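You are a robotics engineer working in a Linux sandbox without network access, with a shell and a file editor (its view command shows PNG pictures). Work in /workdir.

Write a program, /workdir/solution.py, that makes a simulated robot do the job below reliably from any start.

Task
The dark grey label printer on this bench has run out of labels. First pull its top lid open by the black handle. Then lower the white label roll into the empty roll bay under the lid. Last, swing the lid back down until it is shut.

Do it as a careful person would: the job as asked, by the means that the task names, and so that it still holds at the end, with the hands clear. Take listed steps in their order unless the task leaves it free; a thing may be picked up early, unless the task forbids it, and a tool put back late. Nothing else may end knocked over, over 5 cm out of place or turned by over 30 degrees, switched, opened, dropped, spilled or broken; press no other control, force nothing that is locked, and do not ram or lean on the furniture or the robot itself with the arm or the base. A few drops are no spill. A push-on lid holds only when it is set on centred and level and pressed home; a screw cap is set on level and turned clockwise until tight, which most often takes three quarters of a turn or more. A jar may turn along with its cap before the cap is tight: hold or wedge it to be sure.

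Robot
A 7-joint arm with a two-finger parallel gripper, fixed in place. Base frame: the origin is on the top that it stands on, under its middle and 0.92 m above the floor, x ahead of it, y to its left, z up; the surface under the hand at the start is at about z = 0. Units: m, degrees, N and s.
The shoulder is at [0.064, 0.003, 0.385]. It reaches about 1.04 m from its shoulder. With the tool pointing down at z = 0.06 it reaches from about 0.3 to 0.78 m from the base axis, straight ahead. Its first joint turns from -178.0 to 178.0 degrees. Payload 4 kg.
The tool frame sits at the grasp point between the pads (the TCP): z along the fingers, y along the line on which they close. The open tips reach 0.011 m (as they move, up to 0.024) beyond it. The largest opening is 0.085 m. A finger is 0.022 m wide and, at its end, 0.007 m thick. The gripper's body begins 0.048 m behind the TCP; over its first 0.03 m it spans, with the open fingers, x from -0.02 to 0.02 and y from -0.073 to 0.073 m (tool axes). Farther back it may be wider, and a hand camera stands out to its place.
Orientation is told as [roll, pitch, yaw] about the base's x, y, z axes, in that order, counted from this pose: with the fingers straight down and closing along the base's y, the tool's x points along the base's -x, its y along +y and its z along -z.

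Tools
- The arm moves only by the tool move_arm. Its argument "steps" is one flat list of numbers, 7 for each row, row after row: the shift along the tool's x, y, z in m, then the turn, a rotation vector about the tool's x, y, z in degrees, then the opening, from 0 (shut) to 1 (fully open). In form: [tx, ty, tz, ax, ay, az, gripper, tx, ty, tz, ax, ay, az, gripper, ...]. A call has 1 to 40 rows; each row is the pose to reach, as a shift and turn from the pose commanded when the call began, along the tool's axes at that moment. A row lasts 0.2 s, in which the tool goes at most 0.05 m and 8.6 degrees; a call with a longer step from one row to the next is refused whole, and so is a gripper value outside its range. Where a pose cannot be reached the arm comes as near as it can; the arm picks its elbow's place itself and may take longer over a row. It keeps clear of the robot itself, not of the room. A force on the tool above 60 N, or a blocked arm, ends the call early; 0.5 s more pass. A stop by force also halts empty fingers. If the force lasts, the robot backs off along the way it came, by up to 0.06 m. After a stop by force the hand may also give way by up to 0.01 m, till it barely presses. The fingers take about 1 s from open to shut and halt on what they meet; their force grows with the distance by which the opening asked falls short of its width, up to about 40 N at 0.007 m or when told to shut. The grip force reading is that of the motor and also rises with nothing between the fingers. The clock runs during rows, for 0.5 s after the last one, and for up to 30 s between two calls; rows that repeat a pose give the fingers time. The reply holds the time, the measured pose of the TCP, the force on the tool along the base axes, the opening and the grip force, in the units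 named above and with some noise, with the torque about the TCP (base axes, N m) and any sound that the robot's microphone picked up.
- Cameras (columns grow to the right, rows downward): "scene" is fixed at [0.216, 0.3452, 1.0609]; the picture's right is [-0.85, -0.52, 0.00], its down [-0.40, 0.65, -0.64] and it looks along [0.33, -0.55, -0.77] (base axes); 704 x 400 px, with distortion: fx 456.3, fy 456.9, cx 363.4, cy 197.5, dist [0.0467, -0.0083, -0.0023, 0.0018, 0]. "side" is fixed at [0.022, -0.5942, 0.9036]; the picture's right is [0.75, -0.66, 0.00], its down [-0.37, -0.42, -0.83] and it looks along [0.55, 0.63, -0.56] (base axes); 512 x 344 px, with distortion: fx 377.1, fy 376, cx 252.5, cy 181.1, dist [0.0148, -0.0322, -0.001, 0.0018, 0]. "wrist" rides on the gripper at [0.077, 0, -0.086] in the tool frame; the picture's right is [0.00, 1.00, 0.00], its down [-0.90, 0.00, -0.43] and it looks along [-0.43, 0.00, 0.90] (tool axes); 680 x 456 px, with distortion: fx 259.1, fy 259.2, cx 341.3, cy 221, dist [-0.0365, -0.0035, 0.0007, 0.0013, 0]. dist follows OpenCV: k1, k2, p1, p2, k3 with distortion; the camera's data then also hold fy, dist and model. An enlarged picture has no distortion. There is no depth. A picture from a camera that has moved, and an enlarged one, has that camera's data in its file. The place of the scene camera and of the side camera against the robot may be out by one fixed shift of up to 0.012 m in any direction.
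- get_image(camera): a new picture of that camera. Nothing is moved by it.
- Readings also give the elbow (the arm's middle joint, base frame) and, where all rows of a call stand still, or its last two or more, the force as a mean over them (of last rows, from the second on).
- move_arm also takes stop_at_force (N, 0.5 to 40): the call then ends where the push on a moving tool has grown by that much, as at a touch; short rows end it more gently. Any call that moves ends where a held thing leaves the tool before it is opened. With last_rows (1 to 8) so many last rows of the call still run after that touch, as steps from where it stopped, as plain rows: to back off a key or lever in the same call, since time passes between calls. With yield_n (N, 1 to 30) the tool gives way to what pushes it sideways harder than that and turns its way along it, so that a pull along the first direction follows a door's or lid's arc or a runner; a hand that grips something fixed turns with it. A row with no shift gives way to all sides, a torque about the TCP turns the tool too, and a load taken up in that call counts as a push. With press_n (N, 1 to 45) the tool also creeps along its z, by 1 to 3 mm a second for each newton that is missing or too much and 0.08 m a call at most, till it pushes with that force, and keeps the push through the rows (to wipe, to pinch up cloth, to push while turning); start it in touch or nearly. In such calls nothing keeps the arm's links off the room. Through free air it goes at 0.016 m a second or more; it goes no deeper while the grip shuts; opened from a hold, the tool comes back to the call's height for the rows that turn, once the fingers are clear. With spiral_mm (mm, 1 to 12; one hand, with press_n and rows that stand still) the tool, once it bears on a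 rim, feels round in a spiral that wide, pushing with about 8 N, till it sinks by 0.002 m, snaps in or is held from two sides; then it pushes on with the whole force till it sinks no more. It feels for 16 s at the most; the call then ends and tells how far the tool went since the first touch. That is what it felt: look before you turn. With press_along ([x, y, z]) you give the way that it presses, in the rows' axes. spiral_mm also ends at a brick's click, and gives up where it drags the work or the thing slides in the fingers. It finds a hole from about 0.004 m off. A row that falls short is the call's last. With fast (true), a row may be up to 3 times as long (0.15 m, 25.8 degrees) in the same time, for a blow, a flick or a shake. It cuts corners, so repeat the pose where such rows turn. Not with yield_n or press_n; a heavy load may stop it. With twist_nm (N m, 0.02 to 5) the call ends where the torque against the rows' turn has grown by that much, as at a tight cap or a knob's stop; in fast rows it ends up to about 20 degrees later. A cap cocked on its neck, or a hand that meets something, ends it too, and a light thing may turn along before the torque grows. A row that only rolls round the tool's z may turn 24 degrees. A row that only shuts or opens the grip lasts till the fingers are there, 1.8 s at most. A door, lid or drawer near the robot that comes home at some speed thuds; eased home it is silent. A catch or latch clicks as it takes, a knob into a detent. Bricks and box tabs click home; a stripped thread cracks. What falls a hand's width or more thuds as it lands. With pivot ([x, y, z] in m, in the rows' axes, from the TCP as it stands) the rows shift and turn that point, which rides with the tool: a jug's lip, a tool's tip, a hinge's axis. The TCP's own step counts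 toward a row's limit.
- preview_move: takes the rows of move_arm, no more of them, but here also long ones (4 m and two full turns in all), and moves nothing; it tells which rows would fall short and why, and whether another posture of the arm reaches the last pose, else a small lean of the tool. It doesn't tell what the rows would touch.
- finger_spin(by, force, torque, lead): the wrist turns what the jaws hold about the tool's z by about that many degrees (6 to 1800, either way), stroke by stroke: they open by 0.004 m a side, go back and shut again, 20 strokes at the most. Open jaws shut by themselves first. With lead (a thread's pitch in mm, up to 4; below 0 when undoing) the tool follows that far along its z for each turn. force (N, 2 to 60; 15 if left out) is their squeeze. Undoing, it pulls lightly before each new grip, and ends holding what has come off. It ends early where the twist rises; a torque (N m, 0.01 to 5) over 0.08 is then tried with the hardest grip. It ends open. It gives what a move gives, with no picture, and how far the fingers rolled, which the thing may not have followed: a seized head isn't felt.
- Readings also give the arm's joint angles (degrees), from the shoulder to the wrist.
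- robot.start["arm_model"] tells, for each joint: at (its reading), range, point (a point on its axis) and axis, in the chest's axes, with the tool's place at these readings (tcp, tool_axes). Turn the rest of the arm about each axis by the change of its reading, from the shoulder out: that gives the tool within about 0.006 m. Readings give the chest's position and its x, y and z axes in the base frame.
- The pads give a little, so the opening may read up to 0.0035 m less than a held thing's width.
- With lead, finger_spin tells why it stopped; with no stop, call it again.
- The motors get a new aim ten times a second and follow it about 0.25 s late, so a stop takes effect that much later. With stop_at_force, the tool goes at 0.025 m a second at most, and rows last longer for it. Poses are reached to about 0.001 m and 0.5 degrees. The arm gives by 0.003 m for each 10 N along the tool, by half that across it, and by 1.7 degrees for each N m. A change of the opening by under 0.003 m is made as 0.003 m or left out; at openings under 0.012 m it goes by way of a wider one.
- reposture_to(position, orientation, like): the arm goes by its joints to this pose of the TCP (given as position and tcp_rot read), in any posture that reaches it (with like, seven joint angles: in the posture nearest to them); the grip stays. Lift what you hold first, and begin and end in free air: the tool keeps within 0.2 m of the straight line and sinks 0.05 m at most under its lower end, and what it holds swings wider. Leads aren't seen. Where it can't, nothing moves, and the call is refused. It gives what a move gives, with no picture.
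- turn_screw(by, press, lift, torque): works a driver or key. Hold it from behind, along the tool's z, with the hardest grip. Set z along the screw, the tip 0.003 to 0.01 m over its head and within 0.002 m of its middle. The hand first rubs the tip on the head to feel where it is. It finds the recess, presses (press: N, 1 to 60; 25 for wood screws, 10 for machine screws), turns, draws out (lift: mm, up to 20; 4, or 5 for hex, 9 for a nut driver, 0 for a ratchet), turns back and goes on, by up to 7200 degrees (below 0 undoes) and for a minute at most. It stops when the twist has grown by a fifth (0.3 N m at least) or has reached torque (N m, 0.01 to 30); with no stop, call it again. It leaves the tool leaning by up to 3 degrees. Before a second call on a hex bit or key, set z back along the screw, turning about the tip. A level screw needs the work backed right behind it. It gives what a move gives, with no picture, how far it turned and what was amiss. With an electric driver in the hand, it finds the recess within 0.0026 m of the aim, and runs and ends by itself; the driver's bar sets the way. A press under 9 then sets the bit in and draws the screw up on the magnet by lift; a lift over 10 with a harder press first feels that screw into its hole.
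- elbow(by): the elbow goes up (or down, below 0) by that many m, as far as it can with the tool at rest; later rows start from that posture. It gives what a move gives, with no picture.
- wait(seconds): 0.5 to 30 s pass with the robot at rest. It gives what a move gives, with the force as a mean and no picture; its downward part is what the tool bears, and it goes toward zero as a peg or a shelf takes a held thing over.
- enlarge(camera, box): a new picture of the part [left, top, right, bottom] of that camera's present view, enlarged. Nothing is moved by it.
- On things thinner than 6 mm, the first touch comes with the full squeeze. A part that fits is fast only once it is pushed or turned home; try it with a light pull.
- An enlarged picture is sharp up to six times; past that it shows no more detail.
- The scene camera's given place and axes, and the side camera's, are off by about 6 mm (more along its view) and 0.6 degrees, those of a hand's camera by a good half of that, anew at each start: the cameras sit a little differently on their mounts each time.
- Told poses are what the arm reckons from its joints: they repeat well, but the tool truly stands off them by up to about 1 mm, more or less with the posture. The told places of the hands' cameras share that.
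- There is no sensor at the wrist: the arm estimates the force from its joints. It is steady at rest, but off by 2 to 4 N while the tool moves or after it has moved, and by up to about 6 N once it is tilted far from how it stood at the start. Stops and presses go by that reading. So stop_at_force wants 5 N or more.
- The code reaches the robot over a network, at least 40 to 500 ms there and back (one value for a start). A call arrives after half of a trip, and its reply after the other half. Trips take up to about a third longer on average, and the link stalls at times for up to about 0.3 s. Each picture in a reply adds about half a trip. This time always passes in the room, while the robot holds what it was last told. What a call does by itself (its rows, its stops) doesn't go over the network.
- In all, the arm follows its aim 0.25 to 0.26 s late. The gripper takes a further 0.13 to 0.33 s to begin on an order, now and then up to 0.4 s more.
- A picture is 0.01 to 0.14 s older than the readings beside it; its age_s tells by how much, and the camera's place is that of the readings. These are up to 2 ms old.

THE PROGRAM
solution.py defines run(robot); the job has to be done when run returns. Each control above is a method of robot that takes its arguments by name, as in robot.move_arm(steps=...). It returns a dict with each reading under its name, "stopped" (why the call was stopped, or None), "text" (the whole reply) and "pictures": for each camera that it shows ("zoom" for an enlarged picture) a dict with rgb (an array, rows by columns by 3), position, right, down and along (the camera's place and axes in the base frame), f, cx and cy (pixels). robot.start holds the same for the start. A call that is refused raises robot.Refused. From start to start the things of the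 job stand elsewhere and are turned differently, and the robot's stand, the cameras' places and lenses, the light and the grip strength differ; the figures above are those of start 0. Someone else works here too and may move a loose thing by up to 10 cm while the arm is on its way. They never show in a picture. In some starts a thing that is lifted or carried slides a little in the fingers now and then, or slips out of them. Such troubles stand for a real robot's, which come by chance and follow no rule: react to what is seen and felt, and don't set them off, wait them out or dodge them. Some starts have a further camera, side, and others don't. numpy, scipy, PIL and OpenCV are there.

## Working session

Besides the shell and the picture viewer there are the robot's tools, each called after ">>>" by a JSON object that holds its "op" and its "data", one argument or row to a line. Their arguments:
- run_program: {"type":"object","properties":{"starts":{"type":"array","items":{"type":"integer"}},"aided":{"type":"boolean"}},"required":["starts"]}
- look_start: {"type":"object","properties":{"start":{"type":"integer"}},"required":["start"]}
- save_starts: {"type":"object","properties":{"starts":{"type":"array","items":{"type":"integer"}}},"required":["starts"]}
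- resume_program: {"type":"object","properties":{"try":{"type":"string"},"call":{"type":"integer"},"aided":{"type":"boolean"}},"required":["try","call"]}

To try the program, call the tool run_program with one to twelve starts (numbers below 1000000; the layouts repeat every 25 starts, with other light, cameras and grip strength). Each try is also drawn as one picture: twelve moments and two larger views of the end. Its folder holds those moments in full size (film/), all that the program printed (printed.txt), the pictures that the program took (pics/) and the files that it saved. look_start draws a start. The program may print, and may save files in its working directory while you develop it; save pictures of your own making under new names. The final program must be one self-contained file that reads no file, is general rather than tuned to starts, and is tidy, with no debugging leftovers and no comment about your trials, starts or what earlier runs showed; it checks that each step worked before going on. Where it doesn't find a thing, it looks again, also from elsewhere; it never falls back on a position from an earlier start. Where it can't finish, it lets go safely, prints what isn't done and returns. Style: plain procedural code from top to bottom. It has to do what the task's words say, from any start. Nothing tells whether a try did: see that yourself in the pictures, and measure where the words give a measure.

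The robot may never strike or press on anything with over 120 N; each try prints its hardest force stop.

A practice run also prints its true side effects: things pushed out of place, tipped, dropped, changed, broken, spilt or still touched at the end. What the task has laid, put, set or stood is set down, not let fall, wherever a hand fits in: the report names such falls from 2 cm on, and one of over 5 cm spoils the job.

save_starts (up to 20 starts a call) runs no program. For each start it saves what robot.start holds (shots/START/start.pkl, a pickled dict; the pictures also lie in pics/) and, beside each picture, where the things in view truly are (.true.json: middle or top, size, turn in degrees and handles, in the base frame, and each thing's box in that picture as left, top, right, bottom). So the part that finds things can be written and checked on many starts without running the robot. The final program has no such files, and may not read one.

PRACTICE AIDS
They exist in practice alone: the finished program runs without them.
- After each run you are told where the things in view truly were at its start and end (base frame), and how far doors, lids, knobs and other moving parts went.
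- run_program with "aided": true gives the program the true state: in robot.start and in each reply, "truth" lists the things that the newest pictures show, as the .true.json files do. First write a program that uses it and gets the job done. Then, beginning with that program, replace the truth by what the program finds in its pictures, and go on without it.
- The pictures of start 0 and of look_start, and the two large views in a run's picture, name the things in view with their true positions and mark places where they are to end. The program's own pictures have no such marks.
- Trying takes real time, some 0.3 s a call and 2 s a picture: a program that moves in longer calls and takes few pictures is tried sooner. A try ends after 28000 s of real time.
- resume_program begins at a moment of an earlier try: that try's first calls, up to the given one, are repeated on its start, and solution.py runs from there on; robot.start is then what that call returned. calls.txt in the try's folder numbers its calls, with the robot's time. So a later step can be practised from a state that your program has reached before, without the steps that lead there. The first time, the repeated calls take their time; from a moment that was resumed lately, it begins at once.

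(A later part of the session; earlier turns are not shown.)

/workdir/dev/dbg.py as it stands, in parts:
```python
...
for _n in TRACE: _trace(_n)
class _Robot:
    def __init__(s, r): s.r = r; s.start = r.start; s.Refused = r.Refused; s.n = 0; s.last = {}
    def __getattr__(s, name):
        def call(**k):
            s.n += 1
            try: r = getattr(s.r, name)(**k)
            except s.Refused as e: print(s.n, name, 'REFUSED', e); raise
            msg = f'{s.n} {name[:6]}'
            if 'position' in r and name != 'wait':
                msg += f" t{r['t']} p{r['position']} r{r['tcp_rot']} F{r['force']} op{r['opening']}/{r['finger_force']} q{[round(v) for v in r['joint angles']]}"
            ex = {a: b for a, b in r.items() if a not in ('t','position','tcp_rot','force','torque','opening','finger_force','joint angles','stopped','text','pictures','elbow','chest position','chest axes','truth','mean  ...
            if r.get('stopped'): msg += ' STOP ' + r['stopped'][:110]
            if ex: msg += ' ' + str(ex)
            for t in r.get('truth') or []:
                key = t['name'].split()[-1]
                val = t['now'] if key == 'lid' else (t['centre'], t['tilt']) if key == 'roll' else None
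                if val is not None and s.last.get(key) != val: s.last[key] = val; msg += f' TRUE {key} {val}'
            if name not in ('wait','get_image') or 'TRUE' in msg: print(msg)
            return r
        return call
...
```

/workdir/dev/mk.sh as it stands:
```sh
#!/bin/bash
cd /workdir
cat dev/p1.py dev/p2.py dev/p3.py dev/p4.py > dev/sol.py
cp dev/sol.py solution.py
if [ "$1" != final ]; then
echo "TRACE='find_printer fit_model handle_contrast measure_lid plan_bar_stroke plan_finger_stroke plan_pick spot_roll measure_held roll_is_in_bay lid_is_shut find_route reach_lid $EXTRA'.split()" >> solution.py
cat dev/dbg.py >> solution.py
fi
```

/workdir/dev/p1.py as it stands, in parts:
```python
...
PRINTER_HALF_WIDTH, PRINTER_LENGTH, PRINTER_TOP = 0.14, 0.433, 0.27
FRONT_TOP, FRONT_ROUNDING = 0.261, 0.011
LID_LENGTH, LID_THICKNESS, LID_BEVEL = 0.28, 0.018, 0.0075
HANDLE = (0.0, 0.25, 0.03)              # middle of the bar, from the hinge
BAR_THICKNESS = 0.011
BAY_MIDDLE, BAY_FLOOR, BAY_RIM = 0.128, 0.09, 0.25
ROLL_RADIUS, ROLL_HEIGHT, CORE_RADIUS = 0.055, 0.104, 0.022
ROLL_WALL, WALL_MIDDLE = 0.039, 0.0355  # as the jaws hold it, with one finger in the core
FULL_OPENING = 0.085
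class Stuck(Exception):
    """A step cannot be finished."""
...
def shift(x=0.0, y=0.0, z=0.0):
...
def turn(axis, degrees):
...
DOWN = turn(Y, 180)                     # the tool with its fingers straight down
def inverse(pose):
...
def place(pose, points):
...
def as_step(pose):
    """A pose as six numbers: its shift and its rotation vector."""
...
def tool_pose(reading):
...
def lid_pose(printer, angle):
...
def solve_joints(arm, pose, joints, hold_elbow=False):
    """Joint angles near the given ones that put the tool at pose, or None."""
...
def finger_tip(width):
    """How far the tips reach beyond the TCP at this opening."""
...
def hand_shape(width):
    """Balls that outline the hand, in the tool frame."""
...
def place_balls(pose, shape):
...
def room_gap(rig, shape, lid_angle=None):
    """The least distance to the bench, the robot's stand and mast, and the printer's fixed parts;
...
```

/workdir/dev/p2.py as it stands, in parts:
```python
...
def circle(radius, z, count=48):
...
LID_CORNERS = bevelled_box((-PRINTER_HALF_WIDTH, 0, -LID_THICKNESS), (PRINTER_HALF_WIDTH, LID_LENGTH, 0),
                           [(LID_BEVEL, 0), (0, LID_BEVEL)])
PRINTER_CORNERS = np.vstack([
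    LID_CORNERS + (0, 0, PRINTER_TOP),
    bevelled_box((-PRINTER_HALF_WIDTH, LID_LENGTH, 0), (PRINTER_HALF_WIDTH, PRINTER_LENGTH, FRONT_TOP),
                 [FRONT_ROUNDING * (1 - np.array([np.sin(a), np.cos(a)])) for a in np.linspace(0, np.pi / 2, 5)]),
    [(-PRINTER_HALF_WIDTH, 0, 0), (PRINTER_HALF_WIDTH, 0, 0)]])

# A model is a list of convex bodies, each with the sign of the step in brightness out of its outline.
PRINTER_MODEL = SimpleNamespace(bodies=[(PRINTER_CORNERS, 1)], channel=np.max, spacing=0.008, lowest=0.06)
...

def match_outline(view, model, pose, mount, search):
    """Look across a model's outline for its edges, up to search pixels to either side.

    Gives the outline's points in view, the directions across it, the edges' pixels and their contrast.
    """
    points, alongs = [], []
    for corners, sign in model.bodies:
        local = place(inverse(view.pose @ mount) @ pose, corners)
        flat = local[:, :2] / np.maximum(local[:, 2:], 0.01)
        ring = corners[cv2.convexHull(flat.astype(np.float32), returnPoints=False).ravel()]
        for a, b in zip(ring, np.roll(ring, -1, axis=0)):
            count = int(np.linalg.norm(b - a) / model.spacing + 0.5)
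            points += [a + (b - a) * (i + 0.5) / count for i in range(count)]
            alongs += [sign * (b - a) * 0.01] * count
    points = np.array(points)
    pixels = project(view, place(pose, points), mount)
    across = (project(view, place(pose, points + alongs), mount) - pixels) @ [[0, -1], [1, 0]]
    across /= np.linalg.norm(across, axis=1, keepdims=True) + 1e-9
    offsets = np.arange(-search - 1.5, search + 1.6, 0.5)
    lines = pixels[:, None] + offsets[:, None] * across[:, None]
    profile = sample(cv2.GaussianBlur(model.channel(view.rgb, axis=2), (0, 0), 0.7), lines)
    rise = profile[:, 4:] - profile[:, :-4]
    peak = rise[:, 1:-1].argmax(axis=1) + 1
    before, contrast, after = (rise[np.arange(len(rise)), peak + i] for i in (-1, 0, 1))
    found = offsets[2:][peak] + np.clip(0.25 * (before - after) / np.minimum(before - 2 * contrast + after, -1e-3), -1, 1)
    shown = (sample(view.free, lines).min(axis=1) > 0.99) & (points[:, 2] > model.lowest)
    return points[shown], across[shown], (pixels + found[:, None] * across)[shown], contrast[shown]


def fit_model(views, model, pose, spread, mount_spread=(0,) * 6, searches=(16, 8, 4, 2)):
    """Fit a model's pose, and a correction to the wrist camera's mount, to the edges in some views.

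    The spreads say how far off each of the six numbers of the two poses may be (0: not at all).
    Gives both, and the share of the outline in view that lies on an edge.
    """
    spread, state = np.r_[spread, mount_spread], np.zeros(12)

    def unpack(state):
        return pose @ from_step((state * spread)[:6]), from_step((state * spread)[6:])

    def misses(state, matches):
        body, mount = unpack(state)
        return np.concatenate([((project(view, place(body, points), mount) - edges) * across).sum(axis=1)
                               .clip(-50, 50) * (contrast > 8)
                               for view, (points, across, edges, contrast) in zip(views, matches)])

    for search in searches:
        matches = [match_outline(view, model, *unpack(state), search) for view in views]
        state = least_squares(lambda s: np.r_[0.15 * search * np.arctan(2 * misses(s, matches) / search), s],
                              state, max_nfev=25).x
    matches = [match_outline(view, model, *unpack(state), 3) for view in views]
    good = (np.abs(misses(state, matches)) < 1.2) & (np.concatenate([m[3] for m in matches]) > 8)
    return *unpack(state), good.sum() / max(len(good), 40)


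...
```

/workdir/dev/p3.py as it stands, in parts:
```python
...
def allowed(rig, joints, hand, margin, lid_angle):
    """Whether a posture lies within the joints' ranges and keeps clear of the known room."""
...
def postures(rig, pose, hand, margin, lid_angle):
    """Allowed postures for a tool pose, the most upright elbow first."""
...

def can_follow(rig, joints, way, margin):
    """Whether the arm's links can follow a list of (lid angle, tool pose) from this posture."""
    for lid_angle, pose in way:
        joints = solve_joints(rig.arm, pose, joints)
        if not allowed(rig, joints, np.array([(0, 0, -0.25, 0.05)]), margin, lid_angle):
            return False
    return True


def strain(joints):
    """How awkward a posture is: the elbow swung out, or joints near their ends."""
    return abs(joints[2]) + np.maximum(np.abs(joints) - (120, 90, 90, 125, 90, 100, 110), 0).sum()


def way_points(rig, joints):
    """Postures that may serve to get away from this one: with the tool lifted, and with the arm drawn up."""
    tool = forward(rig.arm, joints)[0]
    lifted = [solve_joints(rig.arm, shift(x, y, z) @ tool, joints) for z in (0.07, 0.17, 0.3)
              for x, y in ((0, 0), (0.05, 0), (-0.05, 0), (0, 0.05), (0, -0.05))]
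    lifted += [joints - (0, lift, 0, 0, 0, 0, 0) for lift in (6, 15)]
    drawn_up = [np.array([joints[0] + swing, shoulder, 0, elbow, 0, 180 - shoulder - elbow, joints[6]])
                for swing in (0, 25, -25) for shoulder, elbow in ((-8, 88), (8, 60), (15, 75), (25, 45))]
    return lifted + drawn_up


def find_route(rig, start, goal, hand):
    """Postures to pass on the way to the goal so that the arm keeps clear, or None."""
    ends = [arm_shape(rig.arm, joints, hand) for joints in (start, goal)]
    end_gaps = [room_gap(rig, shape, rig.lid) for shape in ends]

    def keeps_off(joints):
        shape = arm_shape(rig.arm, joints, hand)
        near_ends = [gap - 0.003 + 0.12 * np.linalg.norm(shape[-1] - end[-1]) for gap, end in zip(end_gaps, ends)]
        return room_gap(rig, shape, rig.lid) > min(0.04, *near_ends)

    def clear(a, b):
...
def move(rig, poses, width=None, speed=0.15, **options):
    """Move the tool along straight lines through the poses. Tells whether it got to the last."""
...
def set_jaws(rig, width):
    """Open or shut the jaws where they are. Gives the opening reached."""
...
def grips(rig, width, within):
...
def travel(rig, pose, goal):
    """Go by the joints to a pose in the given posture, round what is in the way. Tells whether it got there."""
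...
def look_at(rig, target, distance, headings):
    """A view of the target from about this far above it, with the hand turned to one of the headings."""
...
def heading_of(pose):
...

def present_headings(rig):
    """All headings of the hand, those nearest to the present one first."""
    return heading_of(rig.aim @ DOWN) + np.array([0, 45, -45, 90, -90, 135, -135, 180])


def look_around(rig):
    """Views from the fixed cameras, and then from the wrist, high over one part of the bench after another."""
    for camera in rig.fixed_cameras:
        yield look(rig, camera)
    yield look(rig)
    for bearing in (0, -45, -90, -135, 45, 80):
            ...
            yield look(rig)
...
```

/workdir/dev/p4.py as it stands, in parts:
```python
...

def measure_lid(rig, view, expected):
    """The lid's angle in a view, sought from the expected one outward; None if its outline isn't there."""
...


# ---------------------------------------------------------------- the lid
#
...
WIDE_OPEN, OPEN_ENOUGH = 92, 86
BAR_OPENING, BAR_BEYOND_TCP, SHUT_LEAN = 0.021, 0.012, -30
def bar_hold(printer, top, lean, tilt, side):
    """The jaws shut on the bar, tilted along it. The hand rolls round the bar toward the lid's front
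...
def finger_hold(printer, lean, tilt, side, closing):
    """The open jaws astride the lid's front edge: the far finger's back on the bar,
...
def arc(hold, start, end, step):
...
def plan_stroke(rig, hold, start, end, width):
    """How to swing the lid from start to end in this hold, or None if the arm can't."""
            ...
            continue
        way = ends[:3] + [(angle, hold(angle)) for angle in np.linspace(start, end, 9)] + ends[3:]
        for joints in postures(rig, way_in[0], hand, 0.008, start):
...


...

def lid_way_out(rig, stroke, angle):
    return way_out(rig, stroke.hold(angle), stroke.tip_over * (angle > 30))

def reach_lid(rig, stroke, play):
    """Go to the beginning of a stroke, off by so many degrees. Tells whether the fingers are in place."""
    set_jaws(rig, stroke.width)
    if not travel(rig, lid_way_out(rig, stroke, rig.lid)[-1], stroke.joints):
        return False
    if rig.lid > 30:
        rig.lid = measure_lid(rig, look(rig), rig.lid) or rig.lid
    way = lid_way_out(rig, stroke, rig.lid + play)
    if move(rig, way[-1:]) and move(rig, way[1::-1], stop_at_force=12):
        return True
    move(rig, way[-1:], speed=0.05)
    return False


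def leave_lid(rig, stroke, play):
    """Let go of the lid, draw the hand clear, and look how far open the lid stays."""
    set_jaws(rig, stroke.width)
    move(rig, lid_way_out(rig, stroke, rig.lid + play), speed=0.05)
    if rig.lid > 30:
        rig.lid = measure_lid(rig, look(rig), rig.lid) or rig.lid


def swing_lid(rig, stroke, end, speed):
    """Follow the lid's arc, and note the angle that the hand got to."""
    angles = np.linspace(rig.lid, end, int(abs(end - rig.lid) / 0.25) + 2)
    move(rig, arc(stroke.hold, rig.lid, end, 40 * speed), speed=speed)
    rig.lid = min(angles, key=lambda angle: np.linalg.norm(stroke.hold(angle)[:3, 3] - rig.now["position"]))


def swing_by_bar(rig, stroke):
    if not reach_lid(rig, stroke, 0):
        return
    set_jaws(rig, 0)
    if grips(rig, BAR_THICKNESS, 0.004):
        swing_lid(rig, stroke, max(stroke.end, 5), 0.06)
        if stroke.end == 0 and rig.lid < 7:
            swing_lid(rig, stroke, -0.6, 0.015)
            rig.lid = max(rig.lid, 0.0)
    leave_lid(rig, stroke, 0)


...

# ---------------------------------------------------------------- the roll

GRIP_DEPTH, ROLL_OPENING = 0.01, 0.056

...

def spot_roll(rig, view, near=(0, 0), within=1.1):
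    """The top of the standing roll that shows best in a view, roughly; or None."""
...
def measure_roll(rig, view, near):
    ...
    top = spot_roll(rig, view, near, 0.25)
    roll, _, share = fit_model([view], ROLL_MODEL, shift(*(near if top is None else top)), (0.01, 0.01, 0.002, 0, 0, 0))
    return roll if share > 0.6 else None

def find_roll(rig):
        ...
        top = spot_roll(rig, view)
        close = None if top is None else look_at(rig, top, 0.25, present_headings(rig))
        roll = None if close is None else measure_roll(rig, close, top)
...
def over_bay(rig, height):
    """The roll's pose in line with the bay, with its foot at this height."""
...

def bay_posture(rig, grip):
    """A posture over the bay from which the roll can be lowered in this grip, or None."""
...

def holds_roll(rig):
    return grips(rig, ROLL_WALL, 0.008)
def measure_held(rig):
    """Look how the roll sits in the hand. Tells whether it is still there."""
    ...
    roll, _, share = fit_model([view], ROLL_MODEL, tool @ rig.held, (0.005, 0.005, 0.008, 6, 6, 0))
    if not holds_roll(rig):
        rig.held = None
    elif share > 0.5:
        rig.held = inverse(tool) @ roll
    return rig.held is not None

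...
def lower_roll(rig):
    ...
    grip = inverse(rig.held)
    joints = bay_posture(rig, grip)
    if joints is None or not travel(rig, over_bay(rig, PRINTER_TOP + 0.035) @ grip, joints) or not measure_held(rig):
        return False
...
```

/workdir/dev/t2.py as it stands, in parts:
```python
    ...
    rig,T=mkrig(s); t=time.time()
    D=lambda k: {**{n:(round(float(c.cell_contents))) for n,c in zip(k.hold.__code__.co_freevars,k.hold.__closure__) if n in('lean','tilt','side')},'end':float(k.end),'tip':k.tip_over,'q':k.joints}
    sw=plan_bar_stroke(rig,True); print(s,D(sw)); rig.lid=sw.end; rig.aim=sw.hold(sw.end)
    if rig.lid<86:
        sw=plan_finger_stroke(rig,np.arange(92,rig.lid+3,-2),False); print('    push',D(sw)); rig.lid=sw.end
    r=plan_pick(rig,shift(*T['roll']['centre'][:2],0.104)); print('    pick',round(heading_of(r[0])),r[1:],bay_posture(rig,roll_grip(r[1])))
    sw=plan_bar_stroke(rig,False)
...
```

View /workdir/pics/a.png

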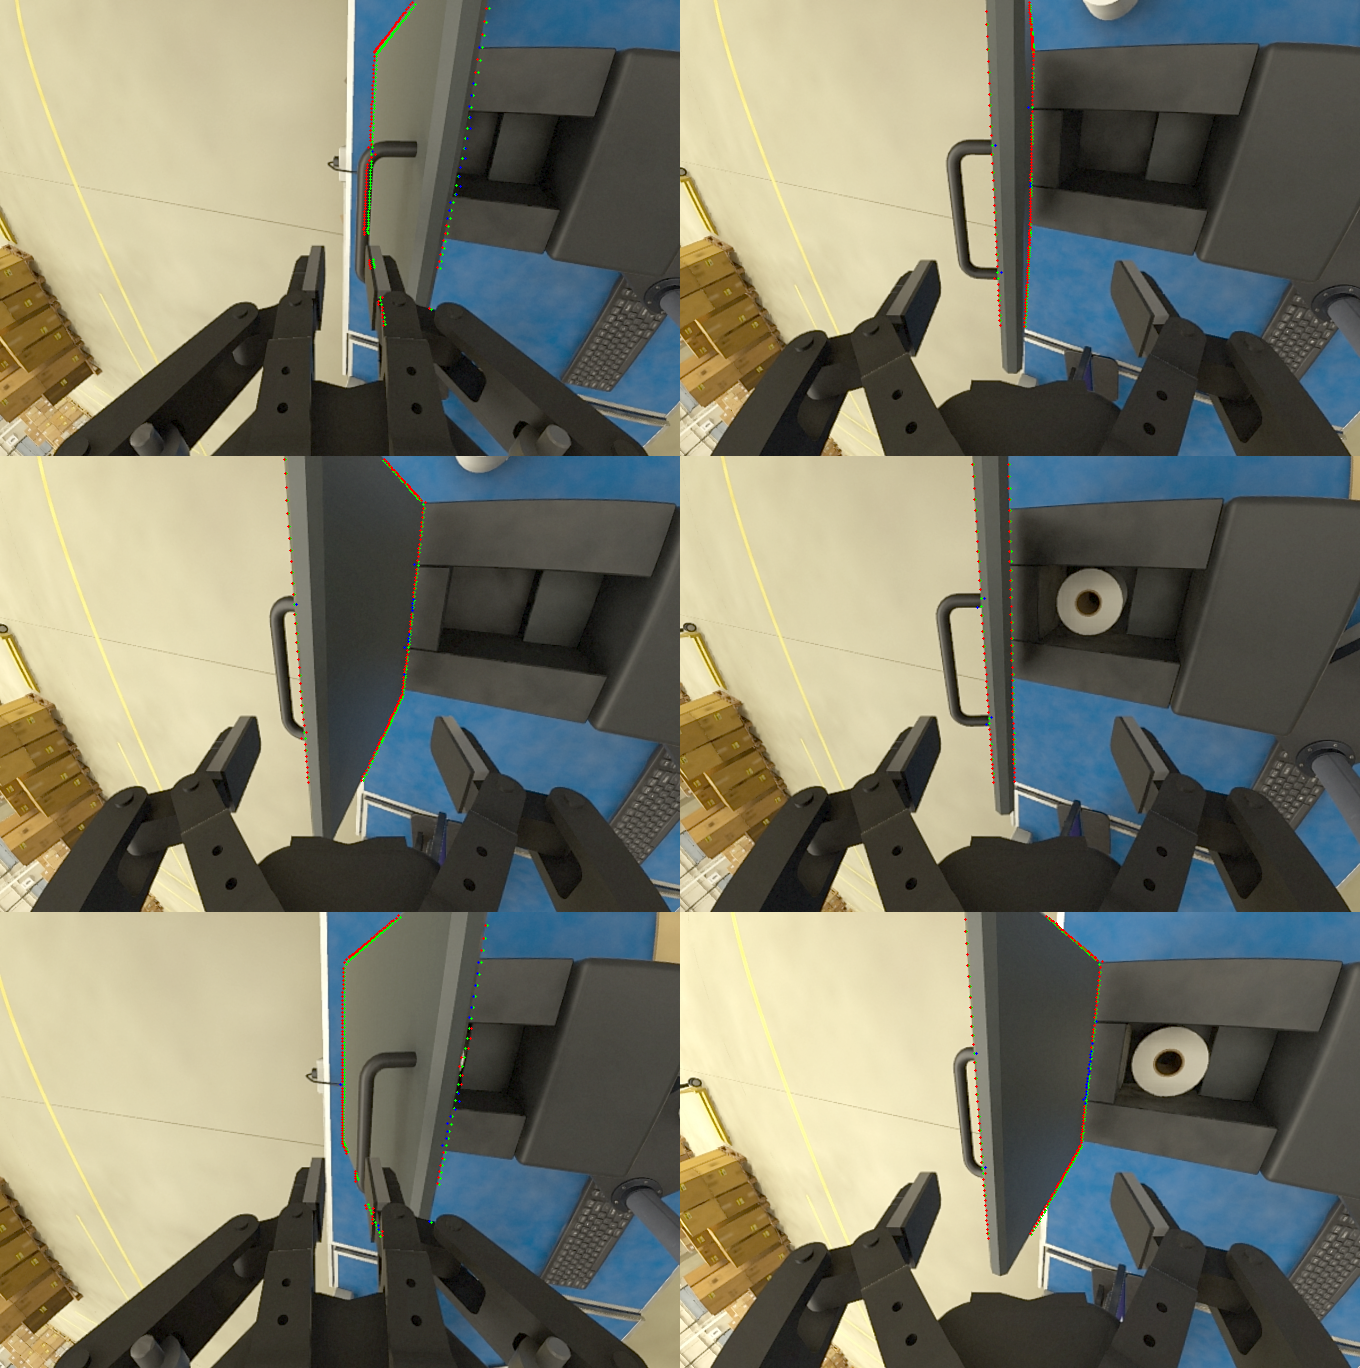

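```bash
cd /workdir; python3 - <<'E'
s=open('dev/p1.py').read()
s=s.replace("LID_LENGTH, LID_THICKNESS, LID_BEVEL = 0.28, 0.018, 0.0075","LID_LENGTH, LID_THICKNESS, LID_BEVEL = 0.279, 0.018, 0.0075")
open('dev/p1.py','w').write(s)

s=open('dev/p2.py').read()
a=s.index("# A model is a list"); b=s.index("def match_outline")
s=s[:a]+'''BAR_CORNERS = np.vstack([circle(BAR_THICKNESS / 2, x, 12) for x in (-0.04, 0.04)])[:, ::-1] + HANDLE
ROLL_CORNERS = np.vstack([circle(ROLL_RADIUS, 0), circle(ROLL_RADIUS, -ROLL_HEIGHT)])

# A model has convex bodies, each with the sign of the step in brightness out of its outline (0: either).
# Only the outline beyond the given coordinates counts.
PRINTER_MODEL = SimpleNamespace(bodies=[(PRINTER_CORNERS, 1)], channel=np.max, spacing=0.008, beyond=(-1, -1, 0.06))
LID_MODEL = SimpleNamespace(bodies=[(LID_CORNERS, 0), (BAR_CORNERS, 1)], channel=np.max, spacing=0.004,
                            beyond=(-1, 0.12, -1))
ROLL_MODEL = SimpleNamespace(bodies=[(ROLL_CORNERS, -1), (circle(CORE_RADIUS, 0), 1)], channel=np.min, spacing=0.003,
                             beyond=(-1, -1, -1))


'''+s[b:]
s=s.replace("    points, alongs = [], []\n","    points, alongs, signs = [], [], []\n")
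s=s.replace("            alongs += [sign * (b - a) * 0.01] * count\n    points = np.array(points)\n","            alongs += [(b - a) * 0.01] * count\n            signs += [[sign]] * count\n    points, signs = np.array(points), np.array(signs)\n")
s=s.replace("    rise = profile[:, 4:] - profile[:, :-4]\n","    rise = profile[:, 4:] - profile[:, :-4]\n    rise = np.where(signs, signs * rise, np.abs(rise))\n")
s=s.replace("(points[:, 2] > model.lowest)","(points > model.beyond).all(axis=1)")
s=s.replace("good = (np.abs(misses(state, matches)) < 1.2)","good = (np.abs(misses(state, matches)) < 1.5)")
open('dev/p2.py','w').write(s)

s=open('dev/p3.py').read()
a=s.index("def can_follow"); b=s.index("def way_points")
s=s[:a]+'''def strain(joints):
    """How awkward a posture is: the elbow swung out, or joints near their ends."""
    easy = np.clip(joints, (-120, -20, 0, 25, -70, -100, -120), (120, 72, 0, 125, 70, 100, 120))
    return np.abs(joints - easy) @ (1, 2, 0.5, 2, 0.5, 2, 1)


def strain_along(rig, joints, way, margin):
    """The worst strain as the arm follows a list of (lid angle, tool pose); infinite if its links can't."""
    worst = 0.0
    for lid_angle, pose in way:
        joints = solve_joints(rig.arm, pose, joints)
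        if not allowed(rig, joints, np.array([(0, 0, -0.25, 0.05)]), margin, lid_angle):
            return np.inf
        worst = max(worst, strain(joints))
    return worst


def easiest_start(rig, way, hand, margin):
    """The least strain with which a way can be followed and the posture to begin it in, or None."""
    lid_angle, first = way[0]
    options = [(strain_along(rig, joints, way, margin), joints) for joints in postures(rig, first, hand, 0.008, lid_angle)]
    return min((option for option in options if option[0] < np.inf), key=lambda option: option[0], default=None)


'''+s[b:]
open('dev/p3.py','w').write(s)

s=open('dev/p4.py').read()
a=s.index("def measure_lid"); b=s.index("# ---------------------------------------------------------------- the lid")
s=s[:a]+'''def fit_lid(rig, view, angle):
    """How well the lid's outline fits a view near this angle, and the angle at which it fits best."""
    lid, _, share = fit_model([view], LID_MODEL, lid_pose(rig.printer, angle), (0, 0, 0, 4, 0, 0), searches=(12, 6, 3))
    return share, as_step(inverse(rig.printer) @ lid)[3]


def measure_lid(rig):
    """Look how far open the lid stands; from high above it, if it doesn't show where it should be.
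    Tells whether it was seen."""
    share, angle = fit_lid(rig, look(rig), rig.lid)
    if share < 0.5 or abs(angle - rig.lid) > 3:
        headings = [heading for heading in present_headings(rig, heading_of(rig.printer), 180)]
        view = look_at(rig, place(rig.printer, (0, 0.15, PRINTER_TOP)), 0.45, headings)
        share, angle = (0, None) if view is None else max(fit_lid(rig, view, angle) for angle in range(0, 101, 4))
    if share >= 0.5:
        rig.lid = max(angle, 0.0)
    return share >= 0.5


'''+s[b:]
a=s.index("        way = ends[:3] + [(angle"); b=s.index("def lid_way_out")
s=s[:a]+'''        way = ends[:3] + [(angle, hold(angle)) for angle in np.linspace(start, end, 7)[1:-1]] + ends[3:]
        if (best := easiest_start(rig, way, hand, 0.02)) is not None:
            return SimpleNamespace(hold=hold, width=width, start=start, end=end, tip_over=tip_over,
                                   strain=best[0], joints=best[1])
    return None


def easiest_stroke(rig, strokes):
    """Of some planned strokes, the one that is least awkward and nearest to the present posture, or None."""
    return min(filter(None, strokes), default=None,
               key=lambda stroke: stroke.strain + 0.1 * np.abs(stroke.joints - rig.now["joint angles"]).sum())


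def plan_bar_stroke(rig, opening):
    """The stroke with the jaws on the bar that opens the lid widest, or shuts it from widest open."""
    for top in np.arange(WIDE_OPEN, 50, -2) if opening else np.arange(rig.lid, -0.1, -2):
        start, end = (rig.lid, top) if opening else (top, 0)
        stroke = easiest_stroke(rig, (
            plan_stroke(rig, bar_hold(rig.printer, max(top, 50), lean, tilt, side), start, end, BAR_OPENING)
            for lean, tilt, side in product((-55, -62, -69, -75), (0, 15, -15, 30, -30), (0, 180))))
        if stroke is not None:
            return stroke
    raise Stuck("the handle's way is out of reach")


def plan_finger_stroke(rig, ends, closing):
    """The stroke with one finger to the first of these angles that is in reach, or None."""
    for end, tilt, backward in product(ends, (0, 15, -15), range(95, 121 if closing else 111, 5)):
        holds = [finger_hold(rig.printer, max(end, rig.lid) - backward, tilt, side, closing) for side in (0, 180)]
        stroke = easiest_stroke(rig, (plan_stroke(rig, hold, rig.lid, end, FULL_OPENING) for hold in holds))
        if stroke is not None:
            return stroke
    return None


'''+s[b:]
a=s.index("def reach_lid"); b=s.index("# ---------------------------------------------------------------- the roll")
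s=s[:a]+'''def reach_lid(rig, stroke, play):
    """Go to the beginning of a stroke, off by so many degrees. Tells whether the fingers are in place."""
    set_jaws(rig, stroke.width)
    if not travel(rig, lid_way_out(rig, stroke, rig.lid)[-1], stroke.joints):
        return False
    way = lid_way_out(rig, stroke, rig.lid + play)
    if move(rig, way[::-1], stop_at_force=12):
        return True
    move(rig, way[-1:], speed=0.05)
    return False


def leave_lid(rig, stroke, play):
    """Let go of the lid and draw the hand clear."""
    set_jaws(rig, stroke.width)
    move(rig, lid_way_out(rig, stroke, rig.lid + play), speed=0.05)


def swing_lid(rig, stroke, end, speed, **options):
    """Follow the lid's arc, and note the angle that the hand got to."""
    angles = np.linspace(rig.lid, end, int(abs(end - rig.lid) / 0.25) + 2)
    move(rig, arc(stroke.hold, rig.lid, end, 40 * speed), speed=speed, **options)
    rig.lid = min(angles, key=lambda angle: np.linalg.norm(stroke.hold(angle)[:3, 3] - rig.now["position"]))


def swing_by_bar(rig, stroke):
    """Swing the lid by its handle; a lid that is to shut is eased down till it rests on the printer."""
    if not reach_lid(rig, stroke, 0):
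        return
    set_jaws(rig, 0)
    if grips(rig, BAR_THICKNESS, 0.004):
        swing_lid(rig, stroke, max(stroke.end, min(rig.lid, 4)), 0.06)
        if stroke.end == 0 and rig.lid < 6:
            swing_lid(rig, stroke, -2, 0.01, stop_at_force=14)
    leave_lid(rig, stroke, 0)


def swing_by_finger(rig, stroke):
    way = np.sign(stroke.end - rig.lid)
    if reach_lid(rig, stroke, -1.2 * way):
        swing_lid(rig, stroke, stroke.end, 0.04)
        leave_lid(rig, stroke, -0.4 * way)


def open_lid(rig):
    for _ in range(5):
        stroke = plan_bar_stroke(rig, True)
        if stroke.end > rig.lid + 6:
            swing_by_bar(rig, stroke)
        elif (stroke := plan_finger_stroke(rig, np.arange(WIDE_OPEN, rig.lid + 3, -2), False)) is not None:
            swing_by_finger(rig, stroke)
        else:
            break
        if measure_lid(rig) and rig.lid >= OPEN_ENOUGH:
            return
    if rig.lid < 70:
        raise Stuck("the lid did not come open")


def shut_lid(rig):
    for _ in range(6):
        stroke = plan_bar_stroke(rig, False)
        if stroke.start == rig.lid:
            swing_by_bar(rig, stroke)
        elif (stroke := plan_finger_stroke(rig, [stroke.start - 6], True)) is not None:
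            swing_by_finger(rig, stroke)
        felt = rig.lid
        if measure_lid(rig) and max(felt, rig.lid) < 1.5:
            return
    raise Stuck("the lid did not shut")


'''+s[b:]
a=s.index("GRIP_DEPTH, ROLL_OPENING"); b=s.index("def spot_roll")
s=s[:a]+'''GRIP_DEPTH, ROLL_OPENING = 0.03, 0.056
LIFTING_REACH = 0.69                    # from the shoulder; stretched out farther, the arm can't lift the roll


def roll_grip(finger, tilt=0.0):
    """The tool's pose in the roll's frame: one finger in the core, the other outside toward +y."""
    return (shift(0, WALL_MIDDLE, 0.0003 * tilt - GRIP_DEPTH) @ turn(X, -tilt)
            @ turn(Z, finger) @ DOWN @ shift(z=-finger_tip(ROLL_WALL)))


'''+s[b:]
a=s.index("def bay_posture"); b=s.index("def holds_roll")
s=s[:a]+'''def plan_lowering(rig, grip):
    """The strain and the posture over the bay from which the roll can be lowered in this grip, or None."""
    way = [(rig.lid, over_bay(rig, height) @ grip) for height in np.linspace(PRINTER_TOP + 0.035, BAY_FLOOR, 5)]
    return easiest_start(rig, way, hand_shape(ROLL_WALL), 0.008)


def plan_pick(rig, roll):
    """The turned roll frame, the finger for the core, the tilt and the posture with which to take the roll."""
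    hand = hand_shape(ROLL_OPENING)
    lowerings = {finger: plan for finger in (0, 180) if (plan := plan_lowering(rig, roll_grip(finger))) is not None}
    for tilt in (0, 6, 12, 18, 25, 32):
        options = []
        for heading, finger in product(range(0, 360, 15), lowerings):
            turned = roll @ turn(Z, heading)
            way = [(rig.lid, turned @ shift(z=rise) @ roll_grip(finger, tilt)) for rise in (0.055, 0.025, 0)]
            gap = min(room_gap(rig, place_balls(pose, hand), rig.lid) for _, pose in way)
            if gap > 0.006 and (plan := easiest_start(rig, way, hand, 0.008)) is not None:
                cost = plan[0] + lowerings[finger][0] + 0.05 * abs(plan[1][6]) - 2000 * min(gap, 0.04)
                options.append((cost, turned, finger, tilt, plan[1]))
        if options:
            return min(options, key=lambda option: option[0])[1:]
    raise Stuck("the roll is out of reach")


def draw_in(rig, roll, finger):
    """Slide the gripped roll over the bench to where the arm can lift it. Gives its pose there."""
    inward = np.r_[rig.arm.points[1, :2] - roll[:2, 3], 0]
    inward *= 1 - LIFTING_REACH / np.linalg.norm(inward)
    body = np.c_[ROLL_CORNERS[:48], np.zeros(48)]
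    for swing in (0, 25, -25, 45, -45):
        nearer = shift(*place(turn(Z, swing), inward) / np.cos(np.radians(swing))) @ roll
        if room_gap(rig, place_balls(nearer, body)) > 0.015:
            move(rig, [shift(z=0.003) @ nearer @ roll_grip(finger)], speed=0.04)
            move(rig, [shift(z=-0.003) @ rig.aim], speed=0.02)
            return nearer
    return roll


'''+s[b:]
s=s.replace('''    if not holds_roll(rig):
        set_jaws(rig, ROLL_OPENING)
        move(rig, [above], speed=0.06)
        return False
    rig.held''','''    too_far = tilt > 0 or joints[1] > 68
    if too_far and rig.now["finger_force"] > 10:
        draw_in(rig, turned, finger)
    if too_far or not holds_roll(rig):
        set_jaws(rig, ROLL_OPENING)
        move(rig, [shift(z=0.055) @ rig.aim], speed=0.06)
        return False
    rig.held''')
s=s.replace('''    joints = bay_posture(rig, grip)
    if joints is None or not travel(rig, over_bay(rig, PRINTER_TOP + 0.035) @ grip, joints) or not measure_held(rig):''','''    plan = plan_lowering(rig, grip)
    if plan is None or not travel(rig, over_bay(rig, PRINTER_TOP + 0.035) @ grip, plan[1]) or not measure_held(rig):''')
s=s.replace("headings = [heading for heading in present_headings(rig, heading_of(rig.printer), 180)]","headings = nearest_first(rig, heading_of(rig.printer) + np.array([0, 180]))")
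s=s.replace("look_at(rig, top, 0.25, present_headings(rig))","look_at(rig, top, 0.25, nearest_first(rig, range(0, 360, 30)))")
s=s.replace("(0.01, 0.01, 0.002, 0, 0, 0))\n    return roll if","(0.01, 0.01, 0.001, 0, 0, 0))\n    return roll if")
open('dev/p4.py','w').write(s)

s=open('dev/p3.py').read()
a=s.index("def present_headings"); b=s.index("def look_around")
s=s[:a]+'''def nearest_first(rig, headings):
    """Headings of the hand in the order of how far they are from the present one."""
    return sorted(headings, key=lambda heading: -(turn(Z, heading) @ DOWN)[:3, 0] @ rig.aim[:3, 0])


'''+s[b:]
open('dev/p3.py','w').write(s)

s=open('dev/dbg.py').read()
s=s.replace("class _Robot:","""import pickle as _pk
_look = look
def look(rig, camera='wrist'):
    v = _look(rig, camera)
    with open('views.pkl', 'ab') as f:
        _pk.dump(dict(n=rig.robot.n, cam=camera, rgb=v.rgb.astype(np.uint8), free=v.free.astype(bool), pose=v.pose, lens=v.lens, distortion=v.distortion,
                      truth=dict(rig.robot.last), printer=rig.printer, held=rig.held, lid=rig.lid, tool=tool_pose(rig.now), opening=rig.now['opening']), f)
    return v
class _Robot:""")
s=s.replace("(t['centre'], t['tilt'])","(t['centre'], t['tilt'], t.get('yaw'))")
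open('dev/dbg.py','w').write(s)
s=open('dev/mk.sh').read()
s=s.replace("find_printer fit_model handle_contrast measure_lid plan_bar_stroke plan_finger_stroke plan_pick spot_roll measure_held roll_is_in_bay lid_is_shut find_route reach_lid","find_printer fit_lid measure_lid plan_bar_stroke plan_finger_stroke plan_pick spot_roll measure_roll measure_held roll_is_in_bay find_route reach_lid draw_in")
open('dev/mk.sh','w').write(s)
s=open('dev/t2.py').read()
s=s.replace("bay_posture(rig,roll_grip(r[1]))","plan_lowering(rig,roll_grip(r[1]))").replace("'tip':k.tip_over,","'tip':k.tip_over,'strain':round(k.strain),").replace("rig.aim=sw.hold(sw.end)","rig.aim=sw.hold(sw.end); rig.now=dict(rig.now)")
open('dev/t2.py','w').write(s)
E
dev/mk.sh; python3 dev/t2.py 0 1 2 3 4 5 6 8 9 11 12
```

```text
0 {'lean': -62, 'side': 180, 'tilt': -30, 'end': 92.0, 'tip': 0, 'strain': 13, 'q': array([ 43.,  27.,  25.,  99.,  39.,  43., -40.])}
    pick 60 (180, 0, array([-10.,  30.,   0., 126.,  -0.,  24.,  70.])) (np.float64(0.11531428877898842), array([-6., 41.,  0., 47., -0., 92.,  6.]))
    shut 92.0 {'lean': -69, 'side': 180, 'tilt': -30, 'end': 0.0, 'tip': 0, 'strain': 12, 'q': array([-44.,  38.,   0.,  31., -37.,  99.,  28.])} 1.4s
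1 {'lean': -69, 'side': 180, 'tilt': -30, 'end': 92.0, 'tip': 0, 'strain': 11, 'q': array([ 75.,  30.,   0.,  91.,  50.,  55., -50.])}
    pick -105 (180, 0, array([-28.,  28.,   0., 133.,   0.,  19., -77.])) (np.float64(0.1294511699317186), array([44., 44.,  0., 41.,  0., 95.,  1.]))
    shut 92.0 {'lean': -69, 'side': 180, 'tilt': -30, 'end': 0.0, 'tip': 0, 'strain': 12, 'q': array([ -3.,  37., -25.,  37., -18.,  91.,  21.])} 1.3s
2 {'lean': -69, 'side': 180, 'tilt': -30, 'end': 88.0, 'tip': 15, 'strain': 38, 'q': array([ 73.,  12.,  25., 121.,  55.,  28., -42.])}
    pick -75 (180, 0, array([ 12.,  28.,   0., 132.,  -0.,  20., -87.])) (np.float64(0.08246949158212431), array([22., 34.,  0., 59.,  0., 86., 23.]))
    shut 88.0 {'lean': -69, 'side': 180, 'tilt': -30, 'end': 0.0, 'tip': 15, 'strain': 39, 'q': array([ -9.,  36.,   0.,  31., -26.,  96.,  46.])} 1.0s
3 {'lean': -75, 'side': 180, 'tilt': 0, 'end': 70.0, 'tip': 15, 'strain': 31, 'q': array([ 27.,  -9.,   0., 132., -18.,  30., 121.])}
    push {'lean': -8, 'side': 180, 'tilt': 0, 'end': 92.0, 'tip': 15, 'strain': 32, 'q': array([36., 10.,  0., 70., -4., 78., 99.])}
    pick -165 (0, 0, array([10., 59.,  0., 57.,  0., 64.,  5.])) (np.float64(0.0552632386307256), array([ 38.,  22.,   0.,  79.,  -0.,  78., -83.]))
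    pull {'lean': -13, 'side': 180, 'tilt': 0, 'end': 64.0, 'tip': 0, 'strain': 26, 'q': array([ 38.,  36.,   0.,  21.,  -2., 109.,  96.])}
    shut 64.0 {'lean': -69, 'side': 180, 'tilt': 30, 'end': 0.0, 'tip': 0, 'strain': 19, 'q': array([ 59.,  34.,   0.,  36.,  32., 109.,  85.])} 3.5s
4 {'lean': -69, 'side': 180, 'tilt': -30, 'end': 76.0, 'tip': 15, 'strain': 15, 'q': array([ 62.,  18.,  25., 113.,  46.,  22., -26.])}
    push {'lean': -13, 'side': 180, 'tilt': -15, 'end': 92.0, 'tip': 15, 'strain': 11, 'q': array([24., 26.,  0., 51., 20., 78., 25.])}
    pick -15 (180, 0, array([ -9.,  40.,   0., 101.,   0.,  39.,  -6.])) (np.float64(0.145858676211331), array([19., 46.,  0., 37.,  0., 97., 25.]))
    pull {'lean': -13, 'side': 180, 'tilt': -15, 'end': 72.0, 'tip': 15, 'strain': 46, 'q': array([27., 33., 25., 38., -1., 82., 40.])}
    shut 72.0 {'lean': -69, 'side': 180, 'tilt': -30, 'end': 0.0, 'tip': 0, 'strain': 13, 'q': array([ -9.,  38., -25.,  29.,  -5.,  92.,  35.])} 2.3s
5 {'lean': -75, 'side': 180, 'tilt': 0, 'end': 70.0, 'tip': 15, 'strain': 24, 'q': array([ 30.,  -9.,   0., 132.,  27.,  34.,  40.])}
    push {'lean': -8, 'side': 180, 'tilt': 0, 'end': 92.0, 'tip': 15, 'strain': 15, 'q': array([15.,  8.,  0., 72.,  6., 78., 74.])}
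    pick 150 (0, 0, array([-32.,  51.,   0.,  75.,   0.,  54.,   2.])) (np.float64(0.053525290356339274), array([  12.,   21.,    0.,   81.,    0.,   78., -102.]))
    pull {'lean': -8, 'side': 180, 'tilt': 0, 'end': 64.0, 'tip': 15, 'strain': 24, 'q': array([13., 22.,  0., 49.,  5., 86., 78.])}
    shut 64.0 {'lean': -75, 'side': 180, 'tilt': 15, 'end': 0.0, 'tip': 0, 'strain': 14, 'q': array([ 23.,  29.,   0.,  38.,  19., 107.,  72.])} 4.2s
6 {'lean': -75, 'side': 0, 'tilt': -15, 'end': 70.0, 'tip': 15, 'strain': 23, 'q': array([-28.,  -7.,   0., 133., -17.,  23., -89.])}
    push {'lean': -13, 'side': 0, 'tilt': 0, 'end': 92.0, 'tip': 0, 'strain': 48, 'q': array([ -25.,   21.,    0.,   52.,    4.,   95., -109.])}
    pick 0 (0, 12, array([-94.,  72.,   0.,  27.,  -1.,  68., -85.])) (np.float64(0.059985619370102425), array([ -26.,   25.,    0.,   74.,   -0.,   80., -109.]))
    pull {'lean': -13, 'side': 0, 'tilt': 0, 'end': 64.0, 'tip': 15, 'strain': 7, 'q': array([ -25.,   22.,    0.,   52.,    9.,   79., -109.])}
    shut 64.0 {'lean': -75, 'side': 0, 'tilt': -15, 'end': 0.0, 'tip': 0, 'strain': 24, 'q': array([-38.,  26.,   0.,  45., -14.,  97., -99.])} 2.9s
8 {'lean': -55, 'side': 180, 'tilt': -30, 'end': 92.0, 'tip': 0, 'strain': 13, 'q': array([  9.,  39.,  25.,  77.,  29.,  59., -41.])}
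    pick -30 (180, 0, array([ 16.,  31.,   0., 123.,   0.,  26., -46.])) (np.float64(0.14237426071770376), array([-36.,  46.,   0.,  37.,   0.,  96.,  -9.]))
    shut 92.0 {'lean': -69, 'side': 180, 'tilt': -30, 'end': 0.0, 'tip': 0, 'strain': 8, 'q': array([-74.,  23.,   0.,  57., -33.,  82.,  22.])} 2.6s
9 {'lean': -75, 'side': 180, 'tilt': 15, 'end': 70.0, 'tip': 15, 'strain': 24, 'q': array([ 57.,  -8.,   0., 133.,  39.,  34.,  46.])}
    push {'lean': -8, 'side': 180, 'tilt': 0, 'end': 92.0, 'tip': 15, 'strain': 31, 'q': array([36.,  9.,  0., 70., -4., 77., 99.])}
    pick 0 (180, 0, array([-1., 66.,  0., 41., -0., 73.,  1.])) (np.float64(0.055739868636692114), array([38., 22.,  0., 79., -0., 78., 97.]))
    pull {'lean': -8, 'side': 180, 'tilt': 0, 'end': 64.0, 'tip': 15, 'strain': 47, 'q': array([38., 24.,  0., 47., -3., 87., 97.])}
    shut 64.0 {'lean': -69, 'side': 180, 'tilt': 30, 'end': 0.0, 'tip': 0, 'strain': 19, 'q': array([ 59.,  34.,   0.,  37.,  32., 109.,  85.])} 3.6s
11 {'lean': -75, 'side': 180, 'tilt': -15, 'end': 66.0, 'tip': 15, 'strain': 14, 'q': array([ 66.,   1.,   0., 125., -11.,  21.,  83.])}
    push {'lean': -18, 'side': 180, 'tilt': 0, 'end': 92.0, 'tip': 15, 'strain': 25, 'q': array([73., 12.,  0., 75., 17., 64., 58.])}
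    pick 90 (0, 6, array([ -5.,  72.,   0.,  28.,  -1.,  74., -85.])) (np.float64(0.08105255923380808), array([  65.,   34.,    0.,   60.,   -0.,   86., -110.]))
    pull {'lean': -23, 'side': 180, 'tilt': 0, 'end': 60.0, 'tip': 0, 'strain': 5, 'q': array([66., 39.,  0., 23.,  8., 97., 72.])}
    shut 60.0 {'lean': -75, 'side': 180, 'tilt': -15, 'end': 0.0, 'tip': 0, 'strain': 5, 'q': array([ 56.,  27.,   0.,  44., -12.,  91.,  79.])} 2.7s
12 {'lean': -69, 'side': 180, 'tilt': -30, 'end': 92.0, 'tip': 0, 'strain': 6, 'q': array([ 72.,  22.,   0., 104.,  53.,  50., -54.])}
    pick -75 (180, 0, array([  4.,  29.,   0., 129.,   0.,  22., -79.])) (np.float64(0.08779553883194641), array([38., 36.,  0., 56.,  0., 87.,  7.]))
    shut 92.0 {'lean': -69, 'side': 180, 'tilt': -30, 'end': 0.0, 'tip': 0, 'strain': 8, 'q': array([ -2.,  34.,   0.,  39., -37.,  98.,  33.])} 1.5s
```

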